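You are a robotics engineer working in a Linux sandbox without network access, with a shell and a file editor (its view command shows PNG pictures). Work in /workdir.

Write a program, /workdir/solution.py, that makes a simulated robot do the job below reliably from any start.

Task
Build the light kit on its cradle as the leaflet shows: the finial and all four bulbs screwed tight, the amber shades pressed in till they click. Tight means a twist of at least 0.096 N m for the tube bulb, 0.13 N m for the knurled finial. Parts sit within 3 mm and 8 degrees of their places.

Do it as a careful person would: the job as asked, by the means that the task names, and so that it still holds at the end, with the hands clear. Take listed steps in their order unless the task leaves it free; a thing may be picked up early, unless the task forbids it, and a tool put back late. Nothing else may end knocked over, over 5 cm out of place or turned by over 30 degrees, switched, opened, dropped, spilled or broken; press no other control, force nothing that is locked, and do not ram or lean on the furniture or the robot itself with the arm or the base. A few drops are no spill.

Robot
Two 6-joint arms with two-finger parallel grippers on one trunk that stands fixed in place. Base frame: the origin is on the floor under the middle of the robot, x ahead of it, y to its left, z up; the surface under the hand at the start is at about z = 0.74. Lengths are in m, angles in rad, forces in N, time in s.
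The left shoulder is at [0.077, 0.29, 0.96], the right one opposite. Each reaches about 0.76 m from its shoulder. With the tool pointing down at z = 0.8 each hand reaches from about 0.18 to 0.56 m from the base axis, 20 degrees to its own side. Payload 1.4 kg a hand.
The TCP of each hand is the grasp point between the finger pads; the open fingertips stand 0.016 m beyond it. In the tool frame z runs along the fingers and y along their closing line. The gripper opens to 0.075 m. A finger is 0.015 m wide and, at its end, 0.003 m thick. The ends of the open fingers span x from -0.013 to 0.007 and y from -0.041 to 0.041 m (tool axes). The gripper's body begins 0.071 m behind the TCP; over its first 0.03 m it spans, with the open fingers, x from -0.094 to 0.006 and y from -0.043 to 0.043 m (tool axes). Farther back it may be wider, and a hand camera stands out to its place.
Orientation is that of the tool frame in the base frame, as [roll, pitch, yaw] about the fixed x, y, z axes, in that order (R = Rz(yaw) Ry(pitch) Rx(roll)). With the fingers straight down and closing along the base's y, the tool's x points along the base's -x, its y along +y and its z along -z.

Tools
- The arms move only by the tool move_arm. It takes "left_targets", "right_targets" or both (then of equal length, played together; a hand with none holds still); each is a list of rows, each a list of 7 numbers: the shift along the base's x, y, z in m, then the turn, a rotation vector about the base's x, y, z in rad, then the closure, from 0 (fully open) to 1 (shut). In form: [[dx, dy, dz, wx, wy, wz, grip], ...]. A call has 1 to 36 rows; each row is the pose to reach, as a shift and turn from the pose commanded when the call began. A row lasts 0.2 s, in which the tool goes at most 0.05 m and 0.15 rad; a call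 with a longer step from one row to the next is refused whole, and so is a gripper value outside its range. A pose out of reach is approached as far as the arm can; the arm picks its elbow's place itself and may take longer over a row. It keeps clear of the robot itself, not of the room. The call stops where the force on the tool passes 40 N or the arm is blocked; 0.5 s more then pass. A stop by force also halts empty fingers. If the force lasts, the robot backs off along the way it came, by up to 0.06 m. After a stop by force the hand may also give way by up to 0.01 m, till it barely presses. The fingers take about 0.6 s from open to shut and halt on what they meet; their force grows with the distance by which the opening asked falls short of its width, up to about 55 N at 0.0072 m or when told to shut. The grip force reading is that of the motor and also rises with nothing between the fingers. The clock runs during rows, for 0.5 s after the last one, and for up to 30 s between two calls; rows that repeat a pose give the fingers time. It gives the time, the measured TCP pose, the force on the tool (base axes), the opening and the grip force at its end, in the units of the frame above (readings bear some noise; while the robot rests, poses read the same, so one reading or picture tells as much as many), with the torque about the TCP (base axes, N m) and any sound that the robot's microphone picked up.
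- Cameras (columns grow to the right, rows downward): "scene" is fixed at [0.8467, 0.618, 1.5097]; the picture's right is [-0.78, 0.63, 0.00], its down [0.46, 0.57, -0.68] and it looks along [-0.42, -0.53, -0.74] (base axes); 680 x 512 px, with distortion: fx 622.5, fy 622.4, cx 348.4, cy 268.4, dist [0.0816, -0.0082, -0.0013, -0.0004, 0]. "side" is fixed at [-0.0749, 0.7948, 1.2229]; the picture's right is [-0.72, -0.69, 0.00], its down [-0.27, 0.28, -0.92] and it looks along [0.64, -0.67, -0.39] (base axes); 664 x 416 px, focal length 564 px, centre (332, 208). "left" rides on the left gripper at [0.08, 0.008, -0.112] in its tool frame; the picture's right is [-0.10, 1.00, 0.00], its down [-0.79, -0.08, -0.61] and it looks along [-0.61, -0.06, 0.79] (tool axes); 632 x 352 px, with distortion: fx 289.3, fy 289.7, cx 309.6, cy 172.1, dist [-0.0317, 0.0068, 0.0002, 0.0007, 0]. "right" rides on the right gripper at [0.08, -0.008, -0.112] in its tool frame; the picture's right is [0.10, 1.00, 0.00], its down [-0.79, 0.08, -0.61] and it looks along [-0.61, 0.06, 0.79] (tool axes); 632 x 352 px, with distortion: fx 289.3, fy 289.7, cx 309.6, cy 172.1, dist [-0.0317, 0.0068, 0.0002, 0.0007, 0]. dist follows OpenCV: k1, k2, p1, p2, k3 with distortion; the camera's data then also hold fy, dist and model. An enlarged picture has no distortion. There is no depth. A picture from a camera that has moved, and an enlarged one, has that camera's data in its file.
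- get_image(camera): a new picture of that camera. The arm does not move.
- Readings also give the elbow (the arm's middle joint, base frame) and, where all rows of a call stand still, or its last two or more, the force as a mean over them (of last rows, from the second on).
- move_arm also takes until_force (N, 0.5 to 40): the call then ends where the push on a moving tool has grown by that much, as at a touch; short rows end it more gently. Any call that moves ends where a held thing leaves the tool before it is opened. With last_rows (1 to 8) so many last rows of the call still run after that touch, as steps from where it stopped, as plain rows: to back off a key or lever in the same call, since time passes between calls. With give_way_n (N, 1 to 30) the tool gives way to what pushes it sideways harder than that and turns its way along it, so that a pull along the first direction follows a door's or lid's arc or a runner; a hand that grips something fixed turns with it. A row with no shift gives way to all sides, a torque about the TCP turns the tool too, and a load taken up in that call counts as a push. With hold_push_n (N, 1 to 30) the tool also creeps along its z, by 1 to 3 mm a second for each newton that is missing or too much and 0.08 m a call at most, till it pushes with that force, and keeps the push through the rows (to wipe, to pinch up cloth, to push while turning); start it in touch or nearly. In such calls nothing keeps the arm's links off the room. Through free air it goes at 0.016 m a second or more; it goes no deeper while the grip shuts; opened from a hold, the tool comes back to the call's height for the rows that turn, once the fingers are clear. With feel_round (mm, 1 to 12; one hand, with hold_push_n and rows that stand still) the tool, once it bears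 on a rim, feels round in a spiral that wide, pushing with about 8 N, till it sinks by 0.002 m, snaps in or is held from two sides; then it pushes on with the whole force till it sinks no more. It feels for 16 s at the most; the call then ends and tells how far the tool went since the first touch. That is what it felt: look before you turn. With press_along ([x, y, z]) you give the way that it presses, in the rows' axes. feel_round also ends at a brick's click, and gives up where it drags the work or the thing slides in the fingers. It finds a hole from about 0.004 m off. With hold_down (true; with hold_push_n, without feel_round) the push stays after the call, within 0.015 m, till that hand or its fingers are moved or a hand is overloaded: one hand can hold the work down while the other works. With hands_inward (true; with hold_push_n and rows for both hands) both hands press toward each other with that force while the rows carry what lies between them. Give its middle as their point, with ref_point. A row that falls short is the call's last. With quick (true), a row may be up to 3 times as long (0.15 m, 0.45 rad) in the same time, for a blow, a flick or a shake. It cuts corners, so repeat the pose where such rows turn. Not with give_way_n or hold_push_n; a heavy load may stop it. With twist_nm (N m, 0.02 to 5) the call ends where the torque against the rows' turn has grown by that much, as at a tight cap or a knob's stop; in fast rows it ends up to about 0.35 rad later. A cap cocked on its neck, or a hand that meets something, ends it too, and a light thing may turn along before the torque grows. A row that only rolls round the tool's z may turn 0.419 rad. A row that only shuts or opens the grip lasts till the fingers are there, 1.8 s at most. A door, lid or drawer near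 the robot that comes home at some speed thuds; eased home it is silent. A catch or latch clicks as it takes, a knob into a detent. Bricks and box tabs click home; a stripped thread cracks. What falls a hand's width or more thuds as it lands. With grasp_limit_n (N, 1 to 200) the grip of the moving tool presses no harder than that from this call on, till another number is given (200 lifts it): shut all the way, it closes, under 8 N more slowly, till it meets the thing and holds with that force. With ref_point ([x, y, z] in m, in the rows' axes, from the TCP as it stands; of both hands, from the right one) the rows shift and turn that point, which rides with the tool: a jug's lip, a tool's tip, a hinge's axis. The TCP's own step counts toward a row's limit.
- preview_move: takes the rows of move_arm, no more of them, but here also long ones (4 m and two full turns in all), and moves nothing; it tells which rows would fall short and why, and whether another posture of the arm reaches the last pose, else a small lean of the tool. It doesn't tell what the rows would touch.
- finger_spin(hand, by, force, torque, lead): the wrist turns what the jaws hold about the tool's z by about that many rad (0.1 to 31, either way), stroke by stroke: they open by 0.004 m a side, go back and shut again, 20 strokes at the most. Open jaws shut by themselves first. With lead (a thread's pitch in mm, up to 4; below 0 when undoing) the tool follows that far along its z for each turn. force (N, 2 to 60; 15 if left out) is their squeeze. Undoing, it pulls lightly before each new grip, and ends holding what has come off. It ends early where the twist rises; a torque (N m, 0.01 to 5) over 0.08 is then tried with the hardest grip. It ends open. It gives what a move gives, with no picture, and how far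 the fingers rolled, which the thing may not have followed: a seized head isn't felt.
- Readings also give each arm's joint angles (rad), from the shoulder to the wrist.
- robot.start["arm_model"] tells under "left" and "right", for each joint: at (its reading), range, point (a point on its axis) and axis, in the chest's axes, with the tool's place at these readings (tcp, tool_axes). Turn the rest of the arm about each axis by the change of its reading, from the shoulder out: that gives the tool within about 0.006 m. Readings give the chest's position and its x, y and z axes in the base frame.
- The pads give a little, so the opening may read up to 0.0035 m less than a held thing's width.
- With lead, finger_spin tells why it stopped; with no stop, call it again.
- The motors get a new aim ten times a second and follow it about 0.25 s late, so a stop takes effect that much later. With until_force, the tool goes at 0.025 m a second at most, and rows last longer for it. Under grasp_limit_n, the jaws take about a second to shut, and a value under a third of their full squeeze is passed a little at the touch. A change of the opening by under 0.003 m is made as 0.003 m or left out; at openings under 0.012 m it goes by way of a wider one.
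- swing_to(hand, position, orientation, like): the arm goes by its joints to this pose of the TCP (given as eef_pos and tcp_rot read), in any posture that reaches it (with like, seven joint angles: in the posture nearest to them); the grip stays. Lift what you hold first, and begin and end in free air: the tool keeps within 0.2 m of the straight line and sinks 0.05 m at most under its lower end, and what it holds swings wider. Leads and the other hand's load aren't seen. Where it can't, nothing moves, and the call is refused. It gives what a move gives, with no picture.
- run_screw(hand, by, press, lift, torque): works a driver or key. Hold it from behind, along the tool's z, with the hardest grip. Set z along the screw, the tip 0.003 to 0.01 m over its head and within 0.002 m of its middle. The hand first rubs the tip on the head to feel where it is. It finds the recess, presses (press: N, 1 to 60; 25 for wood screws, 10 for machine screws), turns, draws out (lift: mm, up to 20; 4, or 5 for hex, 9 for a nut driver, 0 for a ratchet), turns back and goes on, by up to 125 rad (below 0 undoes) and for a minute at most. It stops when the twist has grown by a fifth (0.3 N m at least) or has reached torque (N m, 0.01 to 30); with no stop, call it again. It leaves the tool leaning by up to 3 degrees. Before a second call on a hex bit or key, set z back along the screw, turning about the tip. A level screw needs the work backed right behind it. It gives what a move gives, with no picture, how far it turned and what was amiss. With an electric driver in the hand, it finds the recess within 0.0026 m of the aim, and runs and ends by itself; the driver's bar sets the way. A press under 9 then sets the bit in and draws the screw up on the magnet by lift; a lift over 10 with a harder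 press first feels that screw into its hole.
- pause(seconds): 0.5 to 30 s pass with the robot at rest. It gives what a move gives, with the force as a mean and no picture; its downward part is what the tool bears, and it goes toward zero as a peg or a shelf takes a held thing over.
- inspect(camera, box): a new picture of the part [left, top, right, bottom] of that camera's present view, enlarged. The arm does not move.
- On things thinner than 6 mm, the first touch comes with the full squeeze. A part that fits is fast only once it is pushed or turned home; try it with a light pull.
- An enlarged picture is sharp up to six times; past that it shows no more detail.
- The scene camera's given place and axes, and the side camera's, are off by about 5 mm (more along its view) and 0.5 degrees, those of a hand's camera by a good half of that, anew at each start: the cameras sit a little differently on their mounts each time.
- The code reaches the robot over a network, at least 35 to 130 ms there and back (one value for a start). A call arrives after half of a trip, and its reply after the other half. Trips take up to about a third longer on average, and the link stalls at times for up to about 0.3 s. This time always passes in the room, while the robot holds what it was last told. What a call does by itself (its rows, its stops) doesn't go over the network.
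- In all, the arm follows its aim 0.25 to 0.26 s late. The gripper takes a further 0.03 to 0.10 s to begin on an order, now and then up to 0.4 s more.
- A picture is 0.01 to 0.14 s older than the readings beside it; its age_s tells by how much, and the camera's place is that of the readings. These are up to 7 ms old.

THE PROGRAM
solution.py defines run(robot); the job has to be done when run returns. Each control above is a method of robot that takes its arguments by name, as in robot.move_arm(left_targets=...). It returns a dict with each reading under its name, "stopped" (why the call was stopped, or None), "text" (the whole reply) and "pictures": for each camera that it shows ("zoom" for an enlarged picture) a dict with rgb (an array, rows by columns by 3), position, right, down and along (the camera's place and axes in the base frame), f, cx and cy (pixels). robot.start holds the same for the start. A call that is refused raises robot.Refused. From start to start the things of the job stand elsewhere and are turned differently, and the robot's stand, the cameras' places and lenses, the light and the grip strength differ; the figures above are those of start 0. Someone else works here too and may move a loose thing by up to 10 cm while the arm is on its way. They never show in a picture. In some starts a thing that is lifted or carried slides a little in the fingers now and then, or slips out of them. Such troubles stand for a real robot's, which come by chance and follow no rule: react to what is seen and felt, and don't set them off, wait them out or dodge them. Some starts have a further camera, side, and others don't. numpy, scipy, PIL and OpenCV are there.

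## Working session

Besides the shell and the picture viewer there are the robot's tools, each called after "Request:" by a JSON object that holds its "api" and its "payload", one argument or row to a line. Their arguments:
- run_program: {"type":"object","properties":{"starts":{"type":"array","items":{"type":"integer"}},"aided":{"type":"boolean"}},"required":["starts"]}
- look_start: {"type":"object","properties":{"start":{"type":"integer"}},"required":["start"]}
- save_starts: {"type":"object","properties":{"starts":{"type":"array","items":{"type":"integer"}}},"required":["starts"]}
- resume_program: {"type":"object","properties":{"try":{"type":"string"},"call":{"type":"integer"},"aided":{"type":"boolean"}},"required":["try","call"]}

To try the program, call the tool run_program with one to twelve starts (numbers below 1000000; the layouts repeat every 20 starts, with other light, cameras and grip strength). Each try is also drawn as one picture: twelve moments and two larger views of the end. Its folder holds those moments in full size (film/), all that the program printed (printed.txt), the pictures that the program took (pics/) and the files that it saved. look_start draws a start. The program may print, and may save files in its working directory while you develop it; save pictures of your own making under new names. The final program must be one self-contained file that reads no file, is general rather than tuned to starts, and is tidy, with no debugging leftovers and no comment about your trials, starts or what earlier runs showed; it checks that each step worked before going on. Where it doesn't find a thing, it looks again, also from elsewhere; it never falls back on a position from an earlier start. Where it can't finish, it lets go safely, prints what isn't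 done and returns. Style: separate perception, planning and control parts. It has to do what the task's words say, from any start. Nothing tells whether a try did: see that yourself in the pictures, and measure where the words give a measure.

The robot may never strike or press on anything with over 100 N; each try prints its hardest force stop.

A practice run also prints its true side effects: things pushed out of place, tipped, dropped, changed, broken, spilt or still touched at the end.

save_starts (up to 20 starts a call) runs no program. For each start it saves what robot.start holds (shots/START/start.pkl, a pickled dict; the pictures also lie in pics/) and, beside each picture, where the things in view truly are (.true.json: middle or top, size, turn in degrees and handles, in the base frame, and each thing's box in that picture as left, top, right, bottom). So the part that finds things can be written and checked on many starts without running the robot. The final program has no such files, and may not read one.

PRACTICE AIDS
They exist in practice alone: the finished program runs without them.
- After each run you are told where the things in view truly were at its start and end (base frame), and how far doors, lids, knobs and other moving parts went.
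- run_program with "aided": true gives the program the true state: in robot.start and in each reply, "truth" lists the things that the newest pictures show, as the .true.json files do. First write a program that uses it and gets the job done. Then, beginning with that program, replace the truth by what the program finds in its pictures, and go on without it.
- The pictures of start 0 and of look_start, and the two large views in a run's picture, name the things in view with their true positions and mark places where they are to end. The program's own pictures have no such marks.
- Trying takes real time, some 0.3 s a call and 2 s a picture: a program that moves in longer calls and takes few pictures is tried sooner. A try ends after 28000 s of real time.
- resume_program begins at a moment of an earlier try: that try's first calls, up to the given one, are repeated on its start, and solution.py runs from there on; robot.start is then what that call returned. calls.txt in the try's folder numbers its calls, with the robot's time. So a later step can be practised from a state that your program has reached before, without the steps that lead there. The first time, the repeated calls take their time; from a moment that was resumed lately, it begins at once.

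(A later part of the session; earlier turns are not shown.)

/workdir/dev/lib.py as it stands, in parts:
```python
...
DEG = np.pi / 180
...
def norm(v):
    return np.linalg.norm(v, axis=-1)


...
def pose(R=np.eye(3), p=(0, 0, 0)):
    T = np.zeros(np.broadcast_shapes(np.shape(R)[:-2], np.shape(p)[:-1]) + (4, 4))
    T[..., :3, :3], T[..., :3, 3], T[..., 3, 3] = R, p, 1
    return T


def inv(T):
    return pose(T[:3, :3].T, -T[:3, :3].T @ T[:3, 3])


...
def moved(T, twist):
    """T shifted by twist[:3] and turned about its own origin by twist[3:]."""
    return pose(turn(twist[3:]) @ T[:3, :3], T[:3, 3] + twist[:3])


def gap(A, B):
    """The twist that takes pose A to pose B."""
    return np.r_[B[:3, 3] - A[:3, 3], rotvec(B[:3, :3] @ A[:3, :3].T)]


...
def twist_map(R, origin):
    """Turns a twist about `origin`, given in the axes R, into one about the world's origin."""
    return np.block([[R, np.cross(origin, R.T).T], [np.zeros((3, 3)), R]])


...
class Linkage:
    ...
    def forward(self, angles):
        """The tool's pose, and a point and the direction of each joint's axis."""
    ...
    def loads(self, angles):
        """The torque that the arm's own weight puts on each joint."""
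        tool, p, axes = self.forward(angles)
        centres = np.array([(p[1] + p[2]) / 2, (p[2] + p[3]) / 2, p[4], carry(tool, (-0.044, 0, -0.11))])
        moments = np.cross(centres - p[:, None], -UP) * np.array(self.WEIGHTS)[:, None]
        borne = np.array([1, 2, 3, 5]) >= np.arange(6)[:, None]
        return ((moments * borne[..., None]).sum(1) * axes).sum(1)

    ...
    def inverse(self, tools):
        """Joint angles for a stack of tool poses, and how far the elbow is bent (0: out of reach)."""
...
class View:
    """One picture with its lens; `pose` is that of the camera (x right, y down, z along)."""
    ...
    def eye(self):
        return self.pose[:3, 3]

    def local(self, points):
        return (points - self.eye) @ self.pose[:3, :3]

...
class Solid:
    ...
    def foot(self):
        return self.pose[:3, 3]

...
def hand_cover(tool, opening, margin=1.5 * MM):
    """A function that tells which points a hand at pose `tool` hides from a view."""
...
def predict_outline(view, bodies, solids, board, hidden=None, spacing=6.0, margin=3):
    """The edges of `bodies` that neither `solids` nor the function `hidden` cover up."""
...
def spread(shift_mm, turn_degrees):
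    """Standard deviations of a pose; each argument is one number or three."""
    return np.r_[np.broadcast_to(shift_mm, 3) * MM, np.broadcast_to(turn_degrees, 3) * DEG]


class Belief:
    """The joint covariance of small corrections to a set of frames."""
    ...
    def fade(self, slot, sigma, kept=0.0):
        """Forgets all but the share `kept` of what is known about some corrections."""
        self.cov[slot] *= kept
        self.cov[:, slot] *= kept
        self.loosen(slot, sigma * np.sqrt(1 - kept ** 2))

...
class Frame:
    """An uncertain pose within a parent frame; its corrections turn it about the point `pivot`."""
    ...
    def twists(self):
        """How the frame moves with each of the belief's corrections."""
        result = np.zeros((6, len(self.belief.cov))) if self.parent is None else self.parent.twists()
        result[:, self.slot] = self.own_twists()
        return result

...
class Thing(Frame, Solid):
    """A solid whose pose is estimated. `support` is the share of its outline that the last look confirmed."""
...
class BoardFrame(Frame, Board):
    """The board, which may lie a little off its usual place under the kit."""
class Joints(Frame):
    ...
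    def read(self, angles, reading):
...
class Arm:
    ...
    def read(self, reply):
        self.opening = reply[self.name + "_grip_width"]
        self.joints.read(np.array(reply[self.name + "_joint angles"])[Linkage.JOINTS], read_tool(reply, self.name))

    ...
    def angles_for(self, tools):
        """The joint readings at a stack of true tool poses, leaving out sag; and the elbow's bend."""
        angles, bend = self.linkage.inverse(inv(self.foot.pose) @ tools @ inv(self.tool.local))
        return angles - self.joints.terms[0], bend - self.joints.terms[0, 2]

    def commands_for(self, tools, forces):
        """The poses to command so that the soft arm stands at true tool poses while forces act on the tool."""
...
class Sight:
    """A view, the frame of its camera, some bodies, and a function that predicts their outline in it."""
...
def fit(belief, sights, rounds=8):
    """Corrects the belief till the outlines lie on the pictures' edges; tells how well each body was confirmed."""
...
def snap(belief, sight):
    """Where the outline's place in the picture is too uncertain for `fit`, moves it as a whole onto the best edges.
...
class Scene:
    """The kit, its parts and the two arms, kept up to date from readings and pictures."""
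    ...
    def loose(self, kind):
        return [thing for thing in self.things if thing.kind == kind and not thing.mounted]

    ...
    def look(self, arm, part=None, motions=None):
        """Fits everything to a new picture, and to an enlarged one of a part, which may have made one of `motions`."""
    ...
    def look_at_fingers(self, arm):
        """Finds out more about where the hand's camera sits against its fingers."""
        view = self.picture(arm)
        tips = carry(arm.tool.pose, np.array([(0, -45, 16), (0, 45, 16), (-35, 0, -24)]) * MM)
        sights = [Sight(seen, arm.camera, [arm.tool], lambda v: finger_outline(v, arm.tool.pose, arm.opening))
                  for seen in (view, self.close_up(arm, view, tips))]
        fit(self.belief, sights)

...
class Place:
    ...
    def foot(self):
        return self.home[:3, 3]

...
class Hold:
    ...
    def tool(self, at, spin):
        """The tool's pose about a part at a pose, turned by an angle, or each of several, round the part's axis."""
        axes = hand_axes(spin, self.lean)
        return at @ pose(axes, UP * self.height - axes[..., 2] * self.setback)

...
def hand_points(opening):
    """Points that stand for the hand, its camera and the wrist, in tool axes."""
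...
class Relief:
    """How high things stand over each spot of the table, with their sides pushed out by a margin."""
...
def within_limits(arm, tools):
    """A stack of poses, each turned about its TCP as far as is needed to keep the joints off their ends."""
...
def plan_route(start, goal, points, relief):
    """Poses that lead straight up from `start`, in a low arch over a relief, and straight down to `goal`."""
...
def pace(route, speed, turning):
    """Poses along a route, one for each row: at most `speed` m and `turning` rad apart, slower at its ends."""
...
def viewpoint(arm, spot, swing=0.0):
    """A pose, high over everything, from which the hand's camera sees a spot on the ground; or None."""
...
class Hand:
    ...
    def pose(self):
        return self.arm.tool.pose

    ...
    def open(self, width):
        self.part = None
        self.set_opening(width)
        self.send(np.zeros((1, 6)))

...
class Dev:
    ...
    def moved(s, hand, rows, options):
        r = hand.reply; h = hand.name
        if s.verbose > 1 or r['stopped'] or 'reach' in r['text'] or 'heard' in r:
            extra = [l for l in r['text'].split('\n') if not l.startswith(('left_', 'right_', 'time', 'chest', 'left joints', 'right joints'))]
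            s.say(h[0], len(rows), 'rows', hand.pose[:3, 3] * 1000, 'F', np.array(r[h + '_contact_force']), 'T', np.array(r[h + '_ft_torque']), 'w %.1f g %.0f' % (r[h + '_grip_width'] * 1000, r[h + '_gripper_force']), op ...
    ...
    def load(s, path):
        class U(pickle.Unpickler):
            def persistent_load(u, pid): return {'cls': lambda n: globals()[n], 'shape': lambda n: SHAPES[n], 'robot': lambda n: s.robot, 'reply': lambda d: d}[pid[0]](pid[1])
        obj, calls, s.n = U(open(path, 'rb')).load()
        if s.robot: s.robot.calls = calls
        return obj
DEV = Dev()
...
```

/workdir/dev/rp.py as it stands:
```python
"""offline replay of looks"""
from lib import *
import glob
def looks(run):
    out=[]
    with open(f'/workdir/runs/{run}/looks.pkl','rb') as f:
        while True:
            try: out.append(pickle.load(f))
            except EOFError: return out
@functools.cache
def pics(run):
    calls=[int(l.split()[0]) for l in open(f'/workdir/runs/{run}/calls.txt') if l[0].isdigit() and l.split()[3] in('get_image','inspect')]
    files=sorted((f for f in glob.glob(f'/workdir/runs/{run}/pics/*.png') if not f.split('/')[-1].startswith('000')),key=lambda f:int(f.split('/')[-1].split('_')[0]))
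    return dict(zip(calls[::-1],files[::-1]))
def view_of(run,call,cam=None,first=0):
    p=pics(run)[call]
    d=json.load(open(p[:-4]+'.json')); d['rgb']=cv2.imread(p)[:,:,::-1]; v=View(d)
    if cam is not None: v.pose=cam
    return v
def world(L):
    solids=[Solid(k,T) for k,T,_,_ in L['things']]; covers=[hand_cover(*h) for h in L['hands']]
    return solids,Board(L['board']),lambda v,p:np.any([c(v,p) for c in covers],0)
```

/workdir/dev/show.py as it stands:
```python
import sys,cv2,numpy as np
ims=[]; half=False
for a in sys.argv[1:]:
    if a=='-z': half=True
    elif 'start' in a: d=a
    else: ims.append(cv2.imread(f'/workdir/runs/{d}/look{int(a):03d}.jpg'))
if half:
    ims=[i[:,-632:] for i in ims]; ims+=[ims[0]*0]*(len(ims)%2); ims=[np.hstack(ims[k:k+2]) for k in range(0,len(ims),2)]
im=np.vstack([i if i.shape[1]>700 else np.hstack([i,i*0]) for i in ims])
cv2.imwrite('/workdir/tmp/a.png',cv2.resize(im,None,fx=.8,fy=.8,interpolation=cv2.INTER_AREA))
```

View /workdir/tmp/a.png

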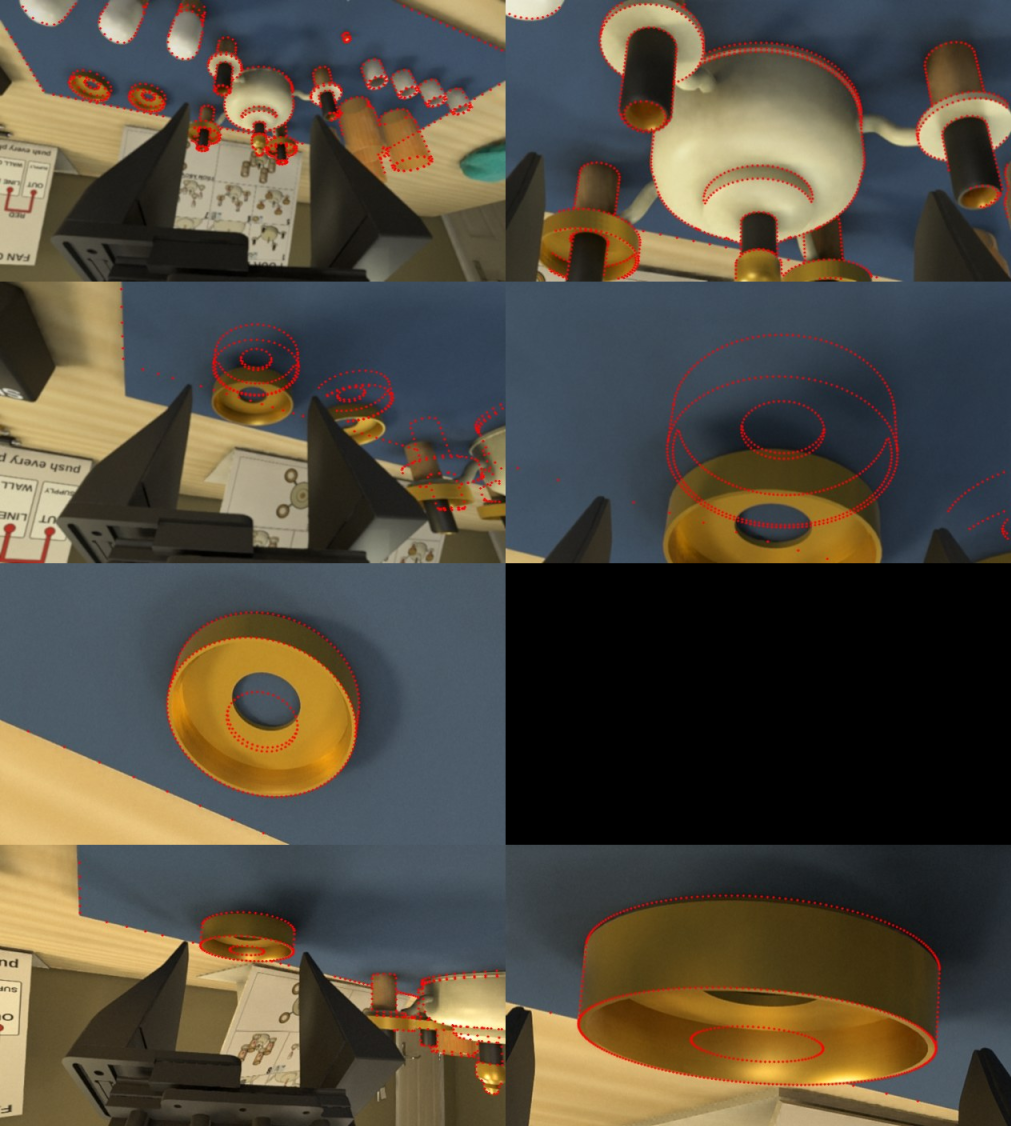

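```bash
cd /workdir/dev && ls ../runs/027_start42/ck* | tr '\n' ' '; grep -h "\] mount" ../runs/027_start*/log.txt | sed 's/.*mount//; s/  */ /g' | tr '\n' ';'; echo; cat > t43.py <<'E'
from rp import *
run='027_start42'; L={l['n']:l for l in looks(run)}
for n in range(68,84):
    l=L[n]; v=view_of(run,l['calls'][0]); K=pose(p=(.523,.16,.749))
    g=gap(inv(K)@v.pose,l['cam'])
    print(n,l['arm'],(l['cam'][:3,3]*1000).round(),'est-read mm',(g[:3]*1000).round(1),'deg',(g[3:]/DEG).round(1),'sup',np.nanmean([t[3] for t in l['things']]).round(2))
for ck in ('ck0343','ck0355'):
  for f in glob.glob(f'../runs/{run}/ck03[45]*.pkl'):
    job=DEV.load(f); a=job.scene.arms['right']; print(f[-10:],(a.joints.terms/DEG).round(2),a.joints.angles, gap(np.eye(4),a.tool.local)*1000, gap(np.eye(4),a.foot.local)*1000)
  break
E
python3 t43.py
```

```text
../runs/027_start42/ck0077.pkl ../runs/027_start42/ck0104.pkl ../runs/027_start42/ck0256.pkl ../runs/027_start42/ck0288.pkl ../runs/027_start42/ck0319.pkl ../runs/027_start42/ck0344.pkl ../runs/027_start42/ck0356.pkl ../runs/027_start42/ck0368.pkl ../runs/027_start42/ck0380.pkl ../runs/027_start42/ck0392.pkl ../runs/027_start42/ck0403.pkl ../runs/027_start42/ck0413.pkl  [-2.31 -0.16 0.21 6.83 -0.65 -2.05]; [ 0.4 -1.05 2.21 2.56 -1.33 -1.66]; [ 1.94 -0.63 -0.06 2.02 -0.72 2.95]; [1.12 1.55 0.82 0.12 0.27 1.79]; [ 1.52 -1.98 0.83 -2.45 -2.2 -3.49]; [-4.48 -1.53 8.55 5.43 0.71 -2.76]; [ 2.5 1.69 2.1 3.54 2.13 -2.42]; [ 0.07 -1.66 0.61 -1.8 5.03 -1.01]; [ 1.04 -1.05 0.32 5.43 1.61 -1.39]; [ 0.63 -1.93 -1.72 -5.54 1.02 -1.12]; [-0.29 -1.23 -3.1 -2.24 3.05 1.38]; [-3.53 2.64 -0.09 3.53 -2.26 -0.49]; [-2.61 -1.36 1.71 3.49 -2.67 0.57]; [ 3.58 1.34 -1.46 1.48 -3.47 0.16]; [ 0.48 -0.78 -0.13 -1.55 5.04 -1.45]; [-4.52 -0.58 2.83 0.08 -0.7 -2.42];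 [ 4.71 -0.39 -2.47 2.33 -2.38 -1.8 ]; [-5.81 0.95 4.2 -1.53 -0.9 0.91]; [ 4.84 0.11 -2.82 -0.16 3.22 0.2 ]; [-3.93 2.54 0.23 5.27 3.91 -4.66]; [-0.02 -3.32 -0.28 -3.18 -0.65 0.21]; [-0.86 -1.61 2.47 0.03 -2.85 3.16]; [ 0.38 -1.86 1.84 -3.3 0.56 -3.86]; [-1.63 -1.08 2.47 -0.67 -2.16 -0. ];
68 left [-27. -53. 123.] est-read mm [ 3.3 10.5 -3.6] deg [5.1 4.7 0.4] sup 0.71
69 left [-51.  91. 209.] est-read mm [ 1.2 -2.9 -1.4] deg [2.  6.5 0.5] sup 0.8
70 left [-53.  93. 177.] est-read mm [ 1.3 -3.  -2.4] deg [2.  6.6 0.5] sup 0.79
71 left [-53.  93. 151.] est-read mm [ 1.6 -1.9 -2.3] deg [1.8 6.5 0.7] sup 0.82
72 right [-200. -193.  284.] est-read mm [ -0.9   9.7 -10.6] deg [ 1.9 -2.4  0.4] sup 0.72
73 right [ -66. -283.  291.] est-read mm [-2.8 13.2 -1.8] deg [ 3.  -5.   0.4] sup 0.63
74 right [-275. -107.  273.] est-read mm [ -2.6   6.  -12. ] deg [ 2.  -1.7  0.3] sup 0.76
75 right [ -44. -323.  115.] est-read mm [15.6  5.6  4.5] deg [ 1.6 -4.6  0.8] sup 0.04
76 right [-143. -309.  280.] est-read mm [ -0.9   4.9 -10.3] deg [ 1.2 -3.2  0.2] sup 0.75
77 right [-143. -309.  280.] est-read mm [ -0.7   4.9 -10.5] deg [ 1.2 -3.1  0.1] sup 0.76
78 right [-143. -309.  280.] est-read mm [ -0.7   4.9 -10.5] deg [ 1.2 -3.1  0.1] sup 0.85
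79 right [ -34. -338.  103.] est-read mm [17.9  5.7  3.7] deg [ 1.2 -4.5  0.4] sup 0.06
80 right [-142. -304.  284.] est-read mm [ -0.3   4.3 -10.1] deg [ 1.3 -3.1  0.1] sup 0.75
81 right [-141. -304.  284.] est-read mm [ -0.2   4.3 -10.1] deg [ 1.4 -3.   0.1] sup 0.75
82 right [-141. -304.  284.] est-read mm [ -0.3   4.3 -10.1] deg [ 1.3 -3.   0.1] sup 0.83
83 right [ -34. -340.  102.] est-read mm [19.5  5.7  3.5] deg [ 1.3 -4.7  0.6] sup 0.07
ck0356.pkl [[-0.34  2.35 -1.34 -0.5  -2.7  -0.6 ]
 [ 0.   -0.39  0.03  0.86  0.95 -0.  ]
 [ 0.01 -0.19 -0.04  0.09  0.05  0.04]
 [-0.04 -0.01 -0.01 -0.03  0.05  0.02]] [ 0.33  0.92  1.29  0.39  1.46 -0.16] [ 3.77 -3.62  2.88 15.15  6.24 13.53] [ 13.43 -15.55 -13.7  -14.32 -32.82   8.73]
ck0344.pkl [[-0.33  0.25 -1.04 -0.63 -3.41 -0.09]
 [ 0.   -0.21  0.01  0.94  1.25 -0.  ]
 [-0.01 -0.01  0.03 -0.13  0.02  0.08]
 [ 0.01 -0.01 -0.    0.01 -0.02 -0.01]] [0.34 1.08 0.98 0.73 1.58 0.  ] [ 3.1  -1.18  0.77 10.9   2.71  9.51] [ 24.38 -28.14 -18.09 -26.09 -42.52   5.62]
```

```bash
cd /workdir && python3 dev/show.py 027_start42 72 73 76; sed -n '320,343p' runs/027_start42/calls.txt | cut -c1-110
```

```text
320 412.6 s move_arm
321 416.8 s move_arm
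322 416.8 s get_image
323 416.9 s inspect
324 418.7 s move_arm
325 418.7 s get_image
326 418.8 s inspect
327 419.8 s move_arm
328 419.9 s get_image
329 419.9 s inspect
330 420.9 s move_arm
331 421.0 s get_image
332 421.0 s inspect
333 423.1 s move_arm
334 423.1 s get_image
335 423.2 s inspect
336 427.0 s move_arm
337 427.1 s get_image
338 427.1 s inspect
339 431.2 s move_arm
340 431.2 s get_image
341 431.4 s inspect
342 431.8 s inspect
343 431.9 s inspect
```

View /workdir/tmp/a.png

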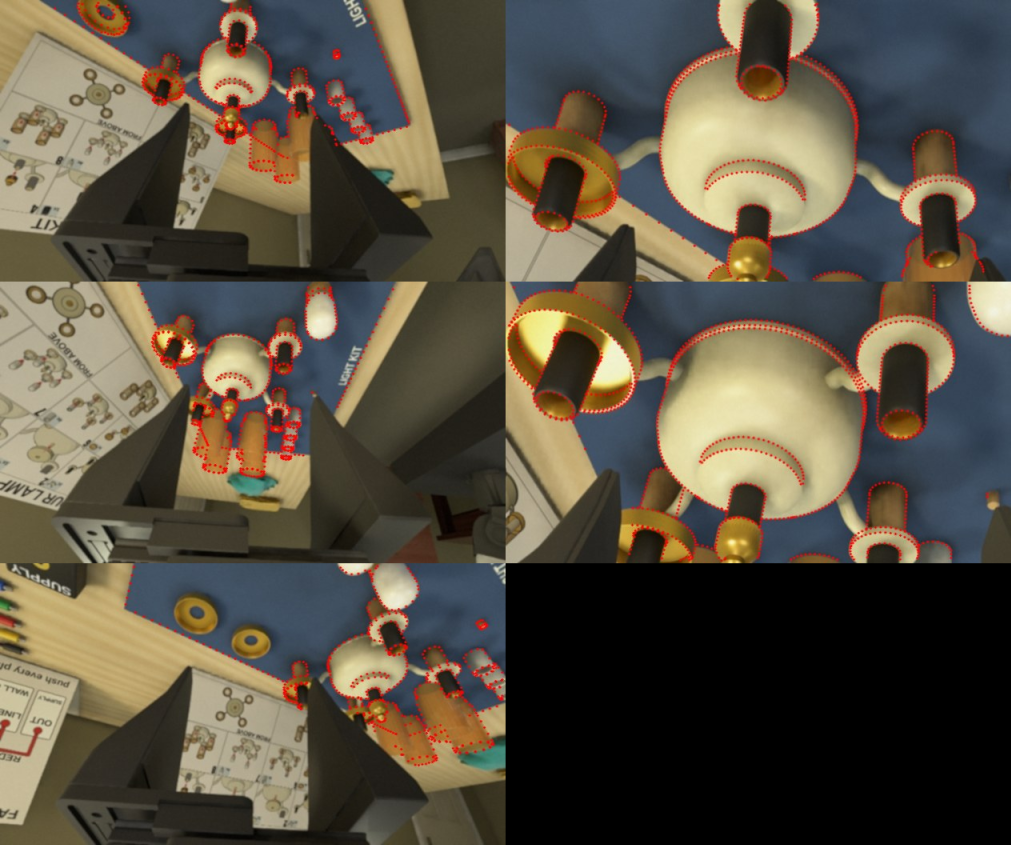

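```bash
cd /workdir/dev && cat > t43.py <<'E'
from rp import *
run='027_start42'; L={l['n']:l for l in looks(run)}; K=pose(p=(.523,.16,.749))
def refit(l,start):
    solids,board,hid=world(l); b=Belief(); cam=Frame(b,None,start,spread(10,3))
    fr=[Thing(b,s.kind,s.pose,Scene.FIXED) for s in solids]; bf=BoardFrame(b,None,board.pose,Scene.FIXED)
    for rep in range(3):
        b.fade(cam.slot,spread(10/(1+rep),3/(1+rep)))
        vs=[view_of(run,c) for c in l['calls']]
        S=[Sight(v,cam,[bf]+fr,lambda s:predict_outline(s,[bf]+fr,fr,bf,lambda v,p:hand_cover(v.pose@inv(l['cam'])@l['hands'][1][0],l['hands'][1][1])(v,p))) for v in vs]
        snap(b,S[0]); c=fit(b,S)
    return cam.pose,np.concatenate(list(c.values())).mean(),np.sqrt(b.cov.diagonal()[:6])*1000
for n in (72,73,74,75,76,79,83):
    l=L[n]; v=view_of(run,l['calls'][0]); read=inv(K)@v.pose
    T,s,sd=refit(l,l['cam'] if n not in(75,79,83) else moved(read,np.r_[-.001,.005,-.01,.02,-.055,0]))
    g=gap(read,T); e=gap(l['cam'],T)
    print(n,'true-read',(g[:3]*1000).round(1),(g[3:]/DEG).round(1),'true-est',(e[:3]*1000).round(1),(e[3:]/DEG).round(1),'%.2f'%s,sd[:3], json.load(open(pics(run)[l['calls'][0]][:-4]+'.json')).get('age_s'))
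E
python3 t43.py
```

```text
72 true-read [ -1.1   9.9 -10.6] [ 1.8 -2.4  0.3] true-est [-0.2  0.2  0. ] [-0. -0. -0.] 0.75 [0.36 0.33 0.42] 0.036
73 true-read [-3.1 13.2 -1.6] [ 3.  -5.   0.4] true-est [-0.3  0.   0.2] [-0. -0. -0.] 0.71 [0.41 0.26 0.37] 0.024
74 true-read [ -3.2   6.  -12.8] [ 2.1 -1.9  0.3] true-est [-0.5 -0.  -0.9] [ 0.1 -0.1 -0. ] 0.82 [0.26 0.32 0.34] 0.031
75 true-read [ 0.3  0.8 -7.9] [ 1.1 -2.8  0.3] true-est [-15.2  -4.8 -12.3] [-0.5  1.8 -0.5] 0.77 [0.47 0.25 0.52] 0.034
76 true-read [-0.2  3.7 -9.9] [ 1.3 -3.   0.1] true-est [ 0.7 -1.2  0.4] [ 0.1  0.2 -0. ] 0.75 [0.67 0.55 0.91] 0.041
79 true-read [ 2.   1.9 -5.6] [ 1.1 -3.2  0.3] true-est [-15.9  -3.7  -9.3] [-0.   1.4 -0.1] 0.69 [0.43 0.19 0.41] 0.021
83 true-read [ 2.4  1.6 -5.1] [ 1.1 -3.3  0.6] true-est [-17.1  -4.1  -8.6] [-0.3  1.4  0. ] 0.76 [0.44 0.2  0.44] 0.051
```

```bash
cd /workdir/dev && cat >> t43.py <<'E'
job=DEV.load(f'../runs/{run}/ck0344.pkl'); a=job.scene.arms['right']; lk=a.linkage
print('range',lk.range.T); print('base',gap(inv(K),job.scene.base.pose)*1000)
for n in (72,73,74,75,76,79,83):
    l=L[n]; v=view_of(run,l['calls'][0]); read=inv(K)@v.pose
    T,s,sd=refit(l,l['cam'] if n not in(75,79,83) else moved(read,np.r_[-.001,.005,-.01,.02,-.055,0]))
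    q,bend=lk.inverse(np.array([K@X@inv(a.given_mount) for X in (read,T)]))
    print(n,'q',q[0],'dq deg',((q[1]-q[0])/DEG).round(1),'load',lk.loads(q[0]))
E
python3 t43.py | tail -11
```

```text
83 true-read [ 2.4  1.6 -5.1] [ 1.1 -3.3  0.6] true-est [-17.1  -4.1  -8.6] [-0.3  1.4  0. ] 0.76 [0.44 0.2  0.44] 0.051
range [[-2.58 -1.54  0.03 -1.54  0.03 -2.06]
 [ 3.02  2.06  3.05  1.54  3.11  2.06]]
base [ 20.3    2.61 -13.54  -1.98  -4.26  -0.47]
72 q [0.79 0.71 0.91 1.16 1.57 0.  ] dq deg [ 1.1 -1.2  3.6 -5.4  0.7  0.5] load [ 0.    9.91  4.83  0.61 -0.    0.  ]
73 q [ 0.58  0.94  0.52  1.47  1.36 -0.83] dq deg [  1.6  -6.6  11.8 -11.2   0.6   1.1] load [ 0.   10.75  4.46  0.43  0.09  0.  ]
74 q [0.92 0.81 0.78 1.31 1.78 0.67] dq deg [ 0.8 -2.4  6.5 -6.7  0.4  0.5] load [ 0.   10.3   4.66  0.47 -0.09  0.  ]
75 q [0.34 1.08 0.98 0.74 1.58 0.  ] dq deg [ 0.1 -2.   5.  -5.9 -0.2 -0.2] load [ 0.   11.63  4.76  0.6  -0.01  0.  ]
76 q [ 0.46  0.68  1.    1.18  1.57 -0.02] dq deg [ 0.5 -2.4  5.3 -6.1  0.3  0.3] load [0.   9.68 4.77 0.51 0.   0.  ]
79 q [ 0.33  0.92  1.29  0.39  1.46 -0.16] dq deg [ 0.2 -1.4  3.6 -5.6 -0.1 -0.1] load [ 0.   10.96  4.79  0.83  0.04  0.  ]
83 q [ 0.32  0.91  1.31  0.38  1.47 -0.16] dq deg [ 0.2 -1.5  3.6 -5.5 -0.2 -0.3] load [ 0.   10.91  4.77  0.83  0.04  0.  ]
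```

```bash
cd /workdir/dev && cat >> rp.py <<'E'
class Replay:
    """a robot that hands out recorded pictures; set .calls to the call before the next picture"""
    def __init__(s,run,job):
        s.run=run; s.scene=job.scene; s.calls=0; s.time=0; job.scene.robot=s; DEV.robot=s; DEV.images=False
    def pic(s,call):
        p=pics(s.run)[call]; d=json.load(open(p[:-4]+'.json')); d['rgb']=cv2.imread(p)[:,:,::-1]; return d
    def goto(s,arm,call,opening):
        tool=View(s.pic(call)).pose@inv(arm.given_mount); arm.opening=opening
        arm.joints.read(arm.linkage.inverse(tool[None])[0][0],tool); s.calls=call-1
    def get_image(s,**k): s.calls+=1; return dict(pictures=dict(a=s.pic(s.calls)))
    inspect=get_image
E
cat > t44.py <<'E'
from rp import *
os.chdir('/workdir/tmp')
run='027_start42'; L={l['n']:l for l in looks(run)}; K=pose(p=(.523,.16,.749))
job=DEV.load(f'../runs/{run}/ck0319.pkl'); sc=job.scene; R=Replay(run,job); a=sc.arms['right']
def show(t): print(t,'base',gap(inv(K),sc.base.pose)*1000,'off',(a.joints.terms[0]/DEG).round(1),'tool',gap(np.eye(4),a.tool.local)*1000,'foot',gap(pose(p=a.foot.pivot),a.foot.local@pose(p=a.foot.pivot))*1000)
show('start')
def go(call,w,f):
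    R.goto(a,call,w); before=a.camera.pose; J=a.camera.twists(); J=np.linalg.solve(twist_map(np.eye(3),before[:3,3]),J); sd=np.sqrt(np.diag(J@sc.belief.cov@J.T))
    f(); print(call,'moved',gap(before,a.camera.pose)*1000,'sd',sd*1000,'sup %.2f'%np.nanmean([t.support for t in sc.things])); show('   ')
go(322,.075,lambda:sc.look(a,sc.things[0]))
for c,w in((325,.022),(328,.045),(331,.075)): go(c,w,lambda:sc.look_at_fingers(a))
for c in(334,337): go(c,.075,lambda:sc.look(a,sc.things[0]))
go(340,.072,lambda:sc.look(a,sc.loose('cup')[0]))
E
python3 t44.py
```

```text
start base [32.88 -3.67 -6.8  -1.58 -0.02 33.85] off [0. 0. 0. 0. 0. 0.] tool [0. 0. 0. 0. 0. 0.] foot [0. 0. 0. 0. 0. 0.]
322 moved [-34.14   1.62  -4.39  40.14 -46.3  -27.18] sd [13.88 13.1  16.67 61.6  60.34 60.09] sup 0.72
    base [27.89 -2.01 -7.47 -1.47 -0.46 23.93] off [ 1.2 -0.5  0.5  0.4 -0.2  0.7] tool [  1.58   0.95  -0.16  22.94 -58.61  29.31] foot [-4.85 -1.24 -1.07  1.4  -5.38  8.23]
325 moved [-0.03  0.06 -0.04  0.08 -0.07  0.01] sd [0.64 0.62 0.51 2.59 2.51 3.93] sup 0.72
    base [26.17 -2.21 -7.1  -1.65 -0.58 20.66] off [ 1.4 -0.8  0.9  1.1 -0.3  0.8] tool [  2.25   1.08  -0.56  20.84 -62.96  31.63] foot [-6.59 -2.56 -0.69  4.06 -7.65  9.85]
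328 moved [-0.    0.01  0.    0.01 -0.01  0.  ] sd [0.59 0.58 0.58 2.5  2.43 3.21] sup 0.72
    base [26.08 -2.23 -7.07 -1.66 -0.6  20.45] off [ 1.4 -0.9  0.9  1.1 -0.3  0.8] tool [  2.3    1.07  -0.58  20.48 -63.76  31.78] foot [-6.68 -2.67 -0.66  4.31 -7.82  9.83]
331 moved [ 0.   -0.    0.    0.   -0.01  0.  ] sd [0.6  0.58 0.61 2.62 2.54 3.07] sup 0.72
    base [26.04 -2.22 -7.07 -1.66 -0.6  20.36] off [ 1.4 -0.9  0.9  1.1 -0.3  0.8] tool [  2.31   1.08  -0.59  20.45 -64.1   32.36] foot [-6.71 -2.69 -0.66  4.38 -7.84  9.8 ]
334 moved [ -4.99  -1.58   7.54  -4.84 -73.9   -1.8 ] sd [ 2.8   3.28  3.12 19.19 17.77  6.72] sup 0.64
    base [ 23.73  -0.47 -12.95  -1.12  -2.35  11.01] off [ 0.  -1.4  1.  -1.  -3.1  0.7] tool [ 3.26  2.91  1.48 30.29  1.36  6.56] foot [ -9.75  -4.72  -8.22 -22.7  -21.81   6.71]
337 moved [-3.27 -0.95 -3.74  6.73 -9.95 -1.12] sd [1.51 1.56 2.12 6.97 7.21 3.3 ] sup 0.76
    base [ 23.42  -0.18 -14.54  -1.31  -4.31   8.27] off [-0.1 -0.  -1.5 -0.  -3.3  0.3] tool [ 3.5   0.19  1.39 15.59  2.42 16.56] foot [-11.8   -5.84  -9.89 -27.51 -40.04   7.6 ]
[341 0s] look 75 right 984 pts 0.04 cup0.03 cup0.01
340 moved [-2.14  2.87 -1.28  4.57  7.99  0.89] sd [3.12 3.83 1.57 5.83 6.39 3.36] sup 0.13
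    base [ 24.16   2.89 -16.     0.51  -4.73   9.29] off [-0.2  0.3 -0.9 -0.1 -2.9  0.3] tool [ 4.6   0.41  0.96 14.06  6.03 13.98] foot [-11.37  -3.6  -11.06 -14.86 -44.53   9.03]
```

```bash
cd /workdir/dev && cat > t45.py <<'E'
from rp import *
K=pose(p=(.523,.16,.749))
for st in range(40,52):
    run=f'027_start{st}'; LL=looks(run); job=DEV.load(sorted(glob.glob(f'../runs/{run}/ck*'))[0]); out=[]
    for name in ('left','right'):
        a=job.scene.arms[name]; ls=[l for l in LL if l['arm']==name]
        if name=='left': ls=[l for l in ls if l['part'] is not None and l['things'][l['part']][0]=='body'][1:4]
        for l in ls[:3]:
            v=view_of(run,l['calls'][0]); read=inv(K)@v.pose; g=gap(read,l['cam']); q=a.linkage.inverse((v.pose@inv(a.given_mount))[None])[0][0]
            ax=a.linkage.forward(q)[2][3]
            out.append('%s q3 %.2f q4 %.2f r %5.2f: %4.1f'%(name[0],q[2],q[3],q[5],g[3:]@ax/DEG))
    print(st,' | '.join(out))
E
python3 t45.py
```

```text
40 l q3 1.13 q4 1.33 r  0.01: -0.3 | l q3 0.98 q4 1.43 r  0.69: -0.4 | l q3 1.00 q4 1.40 r -0.65: -0.2 | r q3 0.93 q4 1.15 r  0.00:  3.5 | r q3 0.87 q4 1.23 r -0.85:  3.5 | r q3 0.98 q4 1.12 r  0.64:  1.5
41 l q3 1.16 q4 1.29 r -0.01:  1.9 | l q3 1.13 q4 1.30 r  0.66:  2.0 | l q3 1.06 q4 1.35 r -0.68:  1.9 | r q3 1.10 q4 0.98 r  0.01: -1.9 | r q3 0.91 q4 1.22 r -0.80: -2.1 | r q3 0.95 q4 1.19 r  0.75: -1.7
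42 l q3 0.97 q4 1.38 r -0.01:  6.1 | l q3 0.90 q4 1.39 r  0.64:  6.1 | l q3 1.25 q4 1.21 r -0.66:  6.2 | r q3 0.91 q4 1.16 r  0.00: -3.0 | r q3 0.52 q4 1.47 r -0.83: -5.8 | r q3 0.78 q4 1.31 r  0.67: -2.7
43 l q3 1.05 q4 1.39 r -0.00: -2.2 | l q3 1.18 q4 1.30 r  0.70: -2.4 | l q3 1.18 q4 1.32 r -0.72: -2.1 | r q3 0.87 q4 1.06 r  0.01:  4.4 | r q3 1.22 q4 1.08 r -0.71:  4.4 | r q3 1.14 q4 1.14 r  0.83:  4.4
44 l q3 1.17 q4 1.29 r  0.00:  1.9 | l q3 1.05 q4 1.36 r  0.68:  1.5 | l q3 1.08 q4 1.34 r -0.66:  2.1 | r q3 1.01 q4 1.11 r  0.00:  0.9 | r q3 0.39 q4 1.42 r -0.82:  0.6 | r q3 0.69 q4 1.23 r  0.69: -0.3
45 l q3 1.18 q4 1.29 r  0.00:  1.4 | l q3 1.01 q4 1.39 r  0.68:  1.5 | l q3 1.07 q4 1.35 r -0.66:  1.3 | r q3 1.16 q4 0.96 r  0.00: -0.3 | r q3 0.51 q4 1.46 r -0.85:  0.7 | r q3 0.69 q4 1.34 r  0.64: -1.0
46 l q3 1.10 q4 1.36 r -0.01: -1.6 | l q3 1.19 q4 1.30 r  0.71: -1.7 | l q3 0.97 q4 1.43 r -0.67: -1.4 | r q3 1.00 q4 1.02 r  0.01: -2.7 | r q3 0.86 q4 1.27 r -0.80: -2.7 | r q3 0.94 q4 1.21 r  0.75: -2.6
47 l q3 1.15 q4 1.32 r  0.00:  0.5 | l q3 1.03 q4 1.39 r  0.67:  0.7 | l q3 1.02 q4 1.39 r -0.66:  0.1 | r q3 1.03 q4 1.00 r  0.01:  0.1 | r q3 0.97 q4 1.18 r -0.78: -0.0 | r q3 0.98 q4 1.16 r  0.77:  0.5
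48 l q3 0.99 q4 1.44 r -0.00: -3.6 | l q3 1.14 q4 1.35 r  0.71: -3.5 | l q3 1.17 q4 1.32 r -0.71: -3.4 | r q3 1.08 q4 0.98 r  0.00:  1.4 | r q3 0.98 q4 1.16 r -0.81:  2.2 | r q3 0.99 q4 1.14 r  0.76:  0.6
49 l q3 1.16 q4 1.28 r -0.02:  2.0 | l q3 1.09 q4 1.34 r  0.67:  2.0 | l q3 1.08 q4 1.34 r -0.69:  1.9 | r q3 1.02 q4 1.01 r  0.01:  3.5 | r q3 1.04 q4 1.09 r -0.70:  1.9 | r q3 1.02 q4 1.10 r  0.86:  5.0
50 l q3 1.21 q4 1.26 r -0.01:  3.1 | l q3 1.11 q4 1.31 r  0.66:  3.0 | l q3 1.13 q4 1.30 r -0.67:  3.2 | r q3 1.01 q4 1.01 r  0.01:  2.1 | r q3 1.00 q4 1.11 r -0.72:  1.7 | r q3 1.01 q4 1.13 r  0.83:  2.5
51 l q3 1.14 q4 1.30 r -0.00:  1.2 | l q3 1.00 q4 1.40 r  0.68:  1.2 | l q3 1.07 q4 1.35 r -0.66:  1.1 | r q3 1.08 q4 0.98 r  0.00: -0.5 | r q3 0.97 q4 1.17 r -0.78: -0.7 | r q3 0.99 q4 1.16 r  0.77: -0.3
```

```bash
cd /workdir/dev && grep -n "out of reach" ../runs/027_start*/log.txt | sed 's/  */ /g' | cut -c9-330 | head; ls ../runs/027_start45/ck04*; cat > t46.py <<'E'
from rp import *
job=DEV.load(sorted(glob.glob('../runs/027_start45/ck04*'))[1]); sc=job.scene; a=sc.arms['right']; h=job.hand
print(a.joints.angles, h.pose, sc.lost)
goal=viewpoint(a,sc.lost[0]); r=pace(plan_route(h.pose,goal,hand_points(.075),Relief(sc.things,.015)),.03,.12)
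w=within_limits(a,r); c=a.commands_for(w,np.zeros((len(w),3)))
for k in range(len(r)):
    g=gap(c[k-1],c[k]); print(k,a.angles_for(r[k:k+1])[0][0],a.angles_for(w[k:k+1])[0][0],'%.3f %.2f'%(norm(g[:3]),norm(g[3:])))
E
python3 t46.py
```

```text
027_start40/log.txt:359:[1057 1461s] l 17 rows [ 65.9 175.54 258.29] F [-0.9 -0.6 -0.9] T [-0.02 -0.04 0. ] w 58.2 g 43 left hand out of reach, approached as far as the arm can: row 6 (row 6: the arm can't take that pose from this posture; short by 0.003 m and 0.0 rad)
027_start41/log.txt:167:[391 478s] l 16 rows [ 58.71 -171.44 147.71] F [-2. 1.2 -0.6] T [-0.06 -0.04 0.02] w 56.6 g 17 left hand out of reach, approached as far as the arm can: row 5 (row 5: the arm is stretched; short by 0.022 m and 0.0 rad)
027_start44/log.txt:161:[356 485s] l 16 rows [ 63.34 -179.08 145.77] F [-0.3 1.5 -1.2] T [ 0.02 -0.05 0.01] w 56.9 g 14 left hand out of reach, approached as far as the arm can: row 4 (row 4: the arm is stretched; short by 0.005 m and 0.0 rad)
027_start45/log.txt:181:[385 493s] r 24 rows [ 47.14 -274.01 98.45] F [ 0.2 -0.1 -0.4] T [-0.01 0.01 0.01] w 56.8 g 16 right hand out of reach, approached as far as the arm can: row 11 (row 11: the arm can't take that pose from this posture; short by 0.003 m and 0.14 r
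027_start49/log.txt:155:[364 459s] l 16 rows [ 63.36 -177.44 149.19] F [-1.3 0. -0.9] T [ 0.01 -0.03 0.02] w 56.9 g 14 left hand out of reach, approached as far as the arm can: row 4 (row 4: the arm is stretched; short by 0.007 m and 0.0 rad)
027_start50/log.txt:160:[406 497s] l 16 rows [ 61.78 -177.66 181.54] F [-1.6 1. 0.6] T [ 0. -0.01 0.01] w 56.8 g 15 left hand out of reach, approached as far as the arm can: row 5 (row 5: the arm is stretched; short by 0.01 m and 0.0 rad)
027_start50/log.txt:364:[1130 1457s] l 17 rows [ 73.67 177.53 251.24] F [-0.3 -0.3 -1.4] T [-0.06 -0.03 0.05] w 58.0 g 41 left hand out of reach, approached as far as the arm can: row 6 (row 6: the arm can't take that pose from this posture; short by 0.022 m and 0.0 rad)
../runs/027_start45/ck0417.pkl
../runs/027_start45/ck0420.pkl
../runs/027_start45/ck0423.pkl
../runs/027_start45/ck0426.pkl
../runs/027_start45/ck0429.pkl
../runs/027_start45/ck0432.pkl
[0.08 0.94 1.29 0.81 0.76 1.63] [[ 0.    1.   -0.    0.  ]
 [ 0.71 -0.    0.71 -0.27]
 [ 0.71 -0.   -0.71  0.1 ]
 [ 0.    0.    0.    1.  ]] [array([ 0.  , -0.26,  0.  ])]
0 [0.09 0.98 1.21 0.92 0.78 1.56] [0.09 0.98 1.21 0.92 0.78 1.56] 0.129 2.05
1 [0.09 1.03 1.07 1.09 0.82 1.45] [0.09 1.03 1.07 1.09 0.82 1.45] 0.006 0.09
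2 [0.1  1.1  0.89 1.27 0.87 1.33] [0.1  1.1  0.89 1.27 0.87 1.33] 0.007 0.11
3 [0.12 1.18 0.68 1.46 0.93 1.22] [0.12 1.18 0.68 1.46 0.93 1.22] 0.007 0.11
4 [0.13 1.35 0.3  1.71 0.99 1.12] [0.13 1.06 0.85 1.32 0.99 1.12] 0.007 0.19
5 [0.15 1.36 0.23 1.79 1.05 1.03] [0.15 1.04 0.83 1.33 1.05 1.03] 0.007 0.13
6 [0.17 1.34 0.23 1.82 1.12 0.95] [0.17 1.04 0.78 1.38 1.12 0.95] 0.007 0.12
7 [0.19 1.33 0.23 1.85 1.18 0.87] [0.19 1.03 0.74 1.42 1.18 0.87] 0.007 0.12
8 [0.21 1.31 0.23 1.87 1.23 0.79] [0.21 1.02 0.72 1.44 1.23 0.79] 0.007 0.12
9 [0.23 1.29 0.23 1.88 1.29 0.72] [0.23 0.99 0.72 1.45 1.29 0.72] 0.007 0.12
10 [0.26 1.27 0.23 1.88 1.34 0.64] [0.26 0.96 0.74 1.44 1.34 0.64] 0.007 0.12
11 [0.28 1.25 0.23 1.88 1.39 0.56] [0.28 0.92 0.77 1.43 1.39 0.56] 0.007 0.11
12 [0.3  1.22 0.23 1.87 1.43 0.48] [0.3  0.88 0.82 1.4  1.43 0.48] 0.007 0.11
13 [0.32 1.2  0.23 1.86 1.46 0.4 ] [0.32 0.83 0.87 1.37 1.46 0.4 ] 0.007 0.11
14 [0.34 1.18 0.23 1.85 1.49 0.32] [0.34 0.78 0.94 1.33 1.5  0.32] 0.007 0.11
15 [0.36 1.15 0.23 1.83 1.52 0.23] [0.36 0.72 1.   1.29 1.52 0.23] 0.007 0.11
16 [0.37 0.99 0.5  1.68 1.53 0.14] [0.37 0.77 0.89 1.4  1.53 0.14] 0.007 0.12
17 [0.38 0.87 0.71 1.56 1.54 0.05] [0.38 0.8  0.83 1.46 1.54 0.05] 0.007 0.11
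18 [ 0.39  0.79  0.83  1.48  1.54 -0.03] [ 0.39  0.79  0.83  1.48  1.54 -0.03] 0.006 0.09
19 [ 0.4   0.74  0.89  1.43  1.54 -0.08] [ 0.4   0.74  0.89  1.43  1.54 -0.08] 0.003 0.06
```

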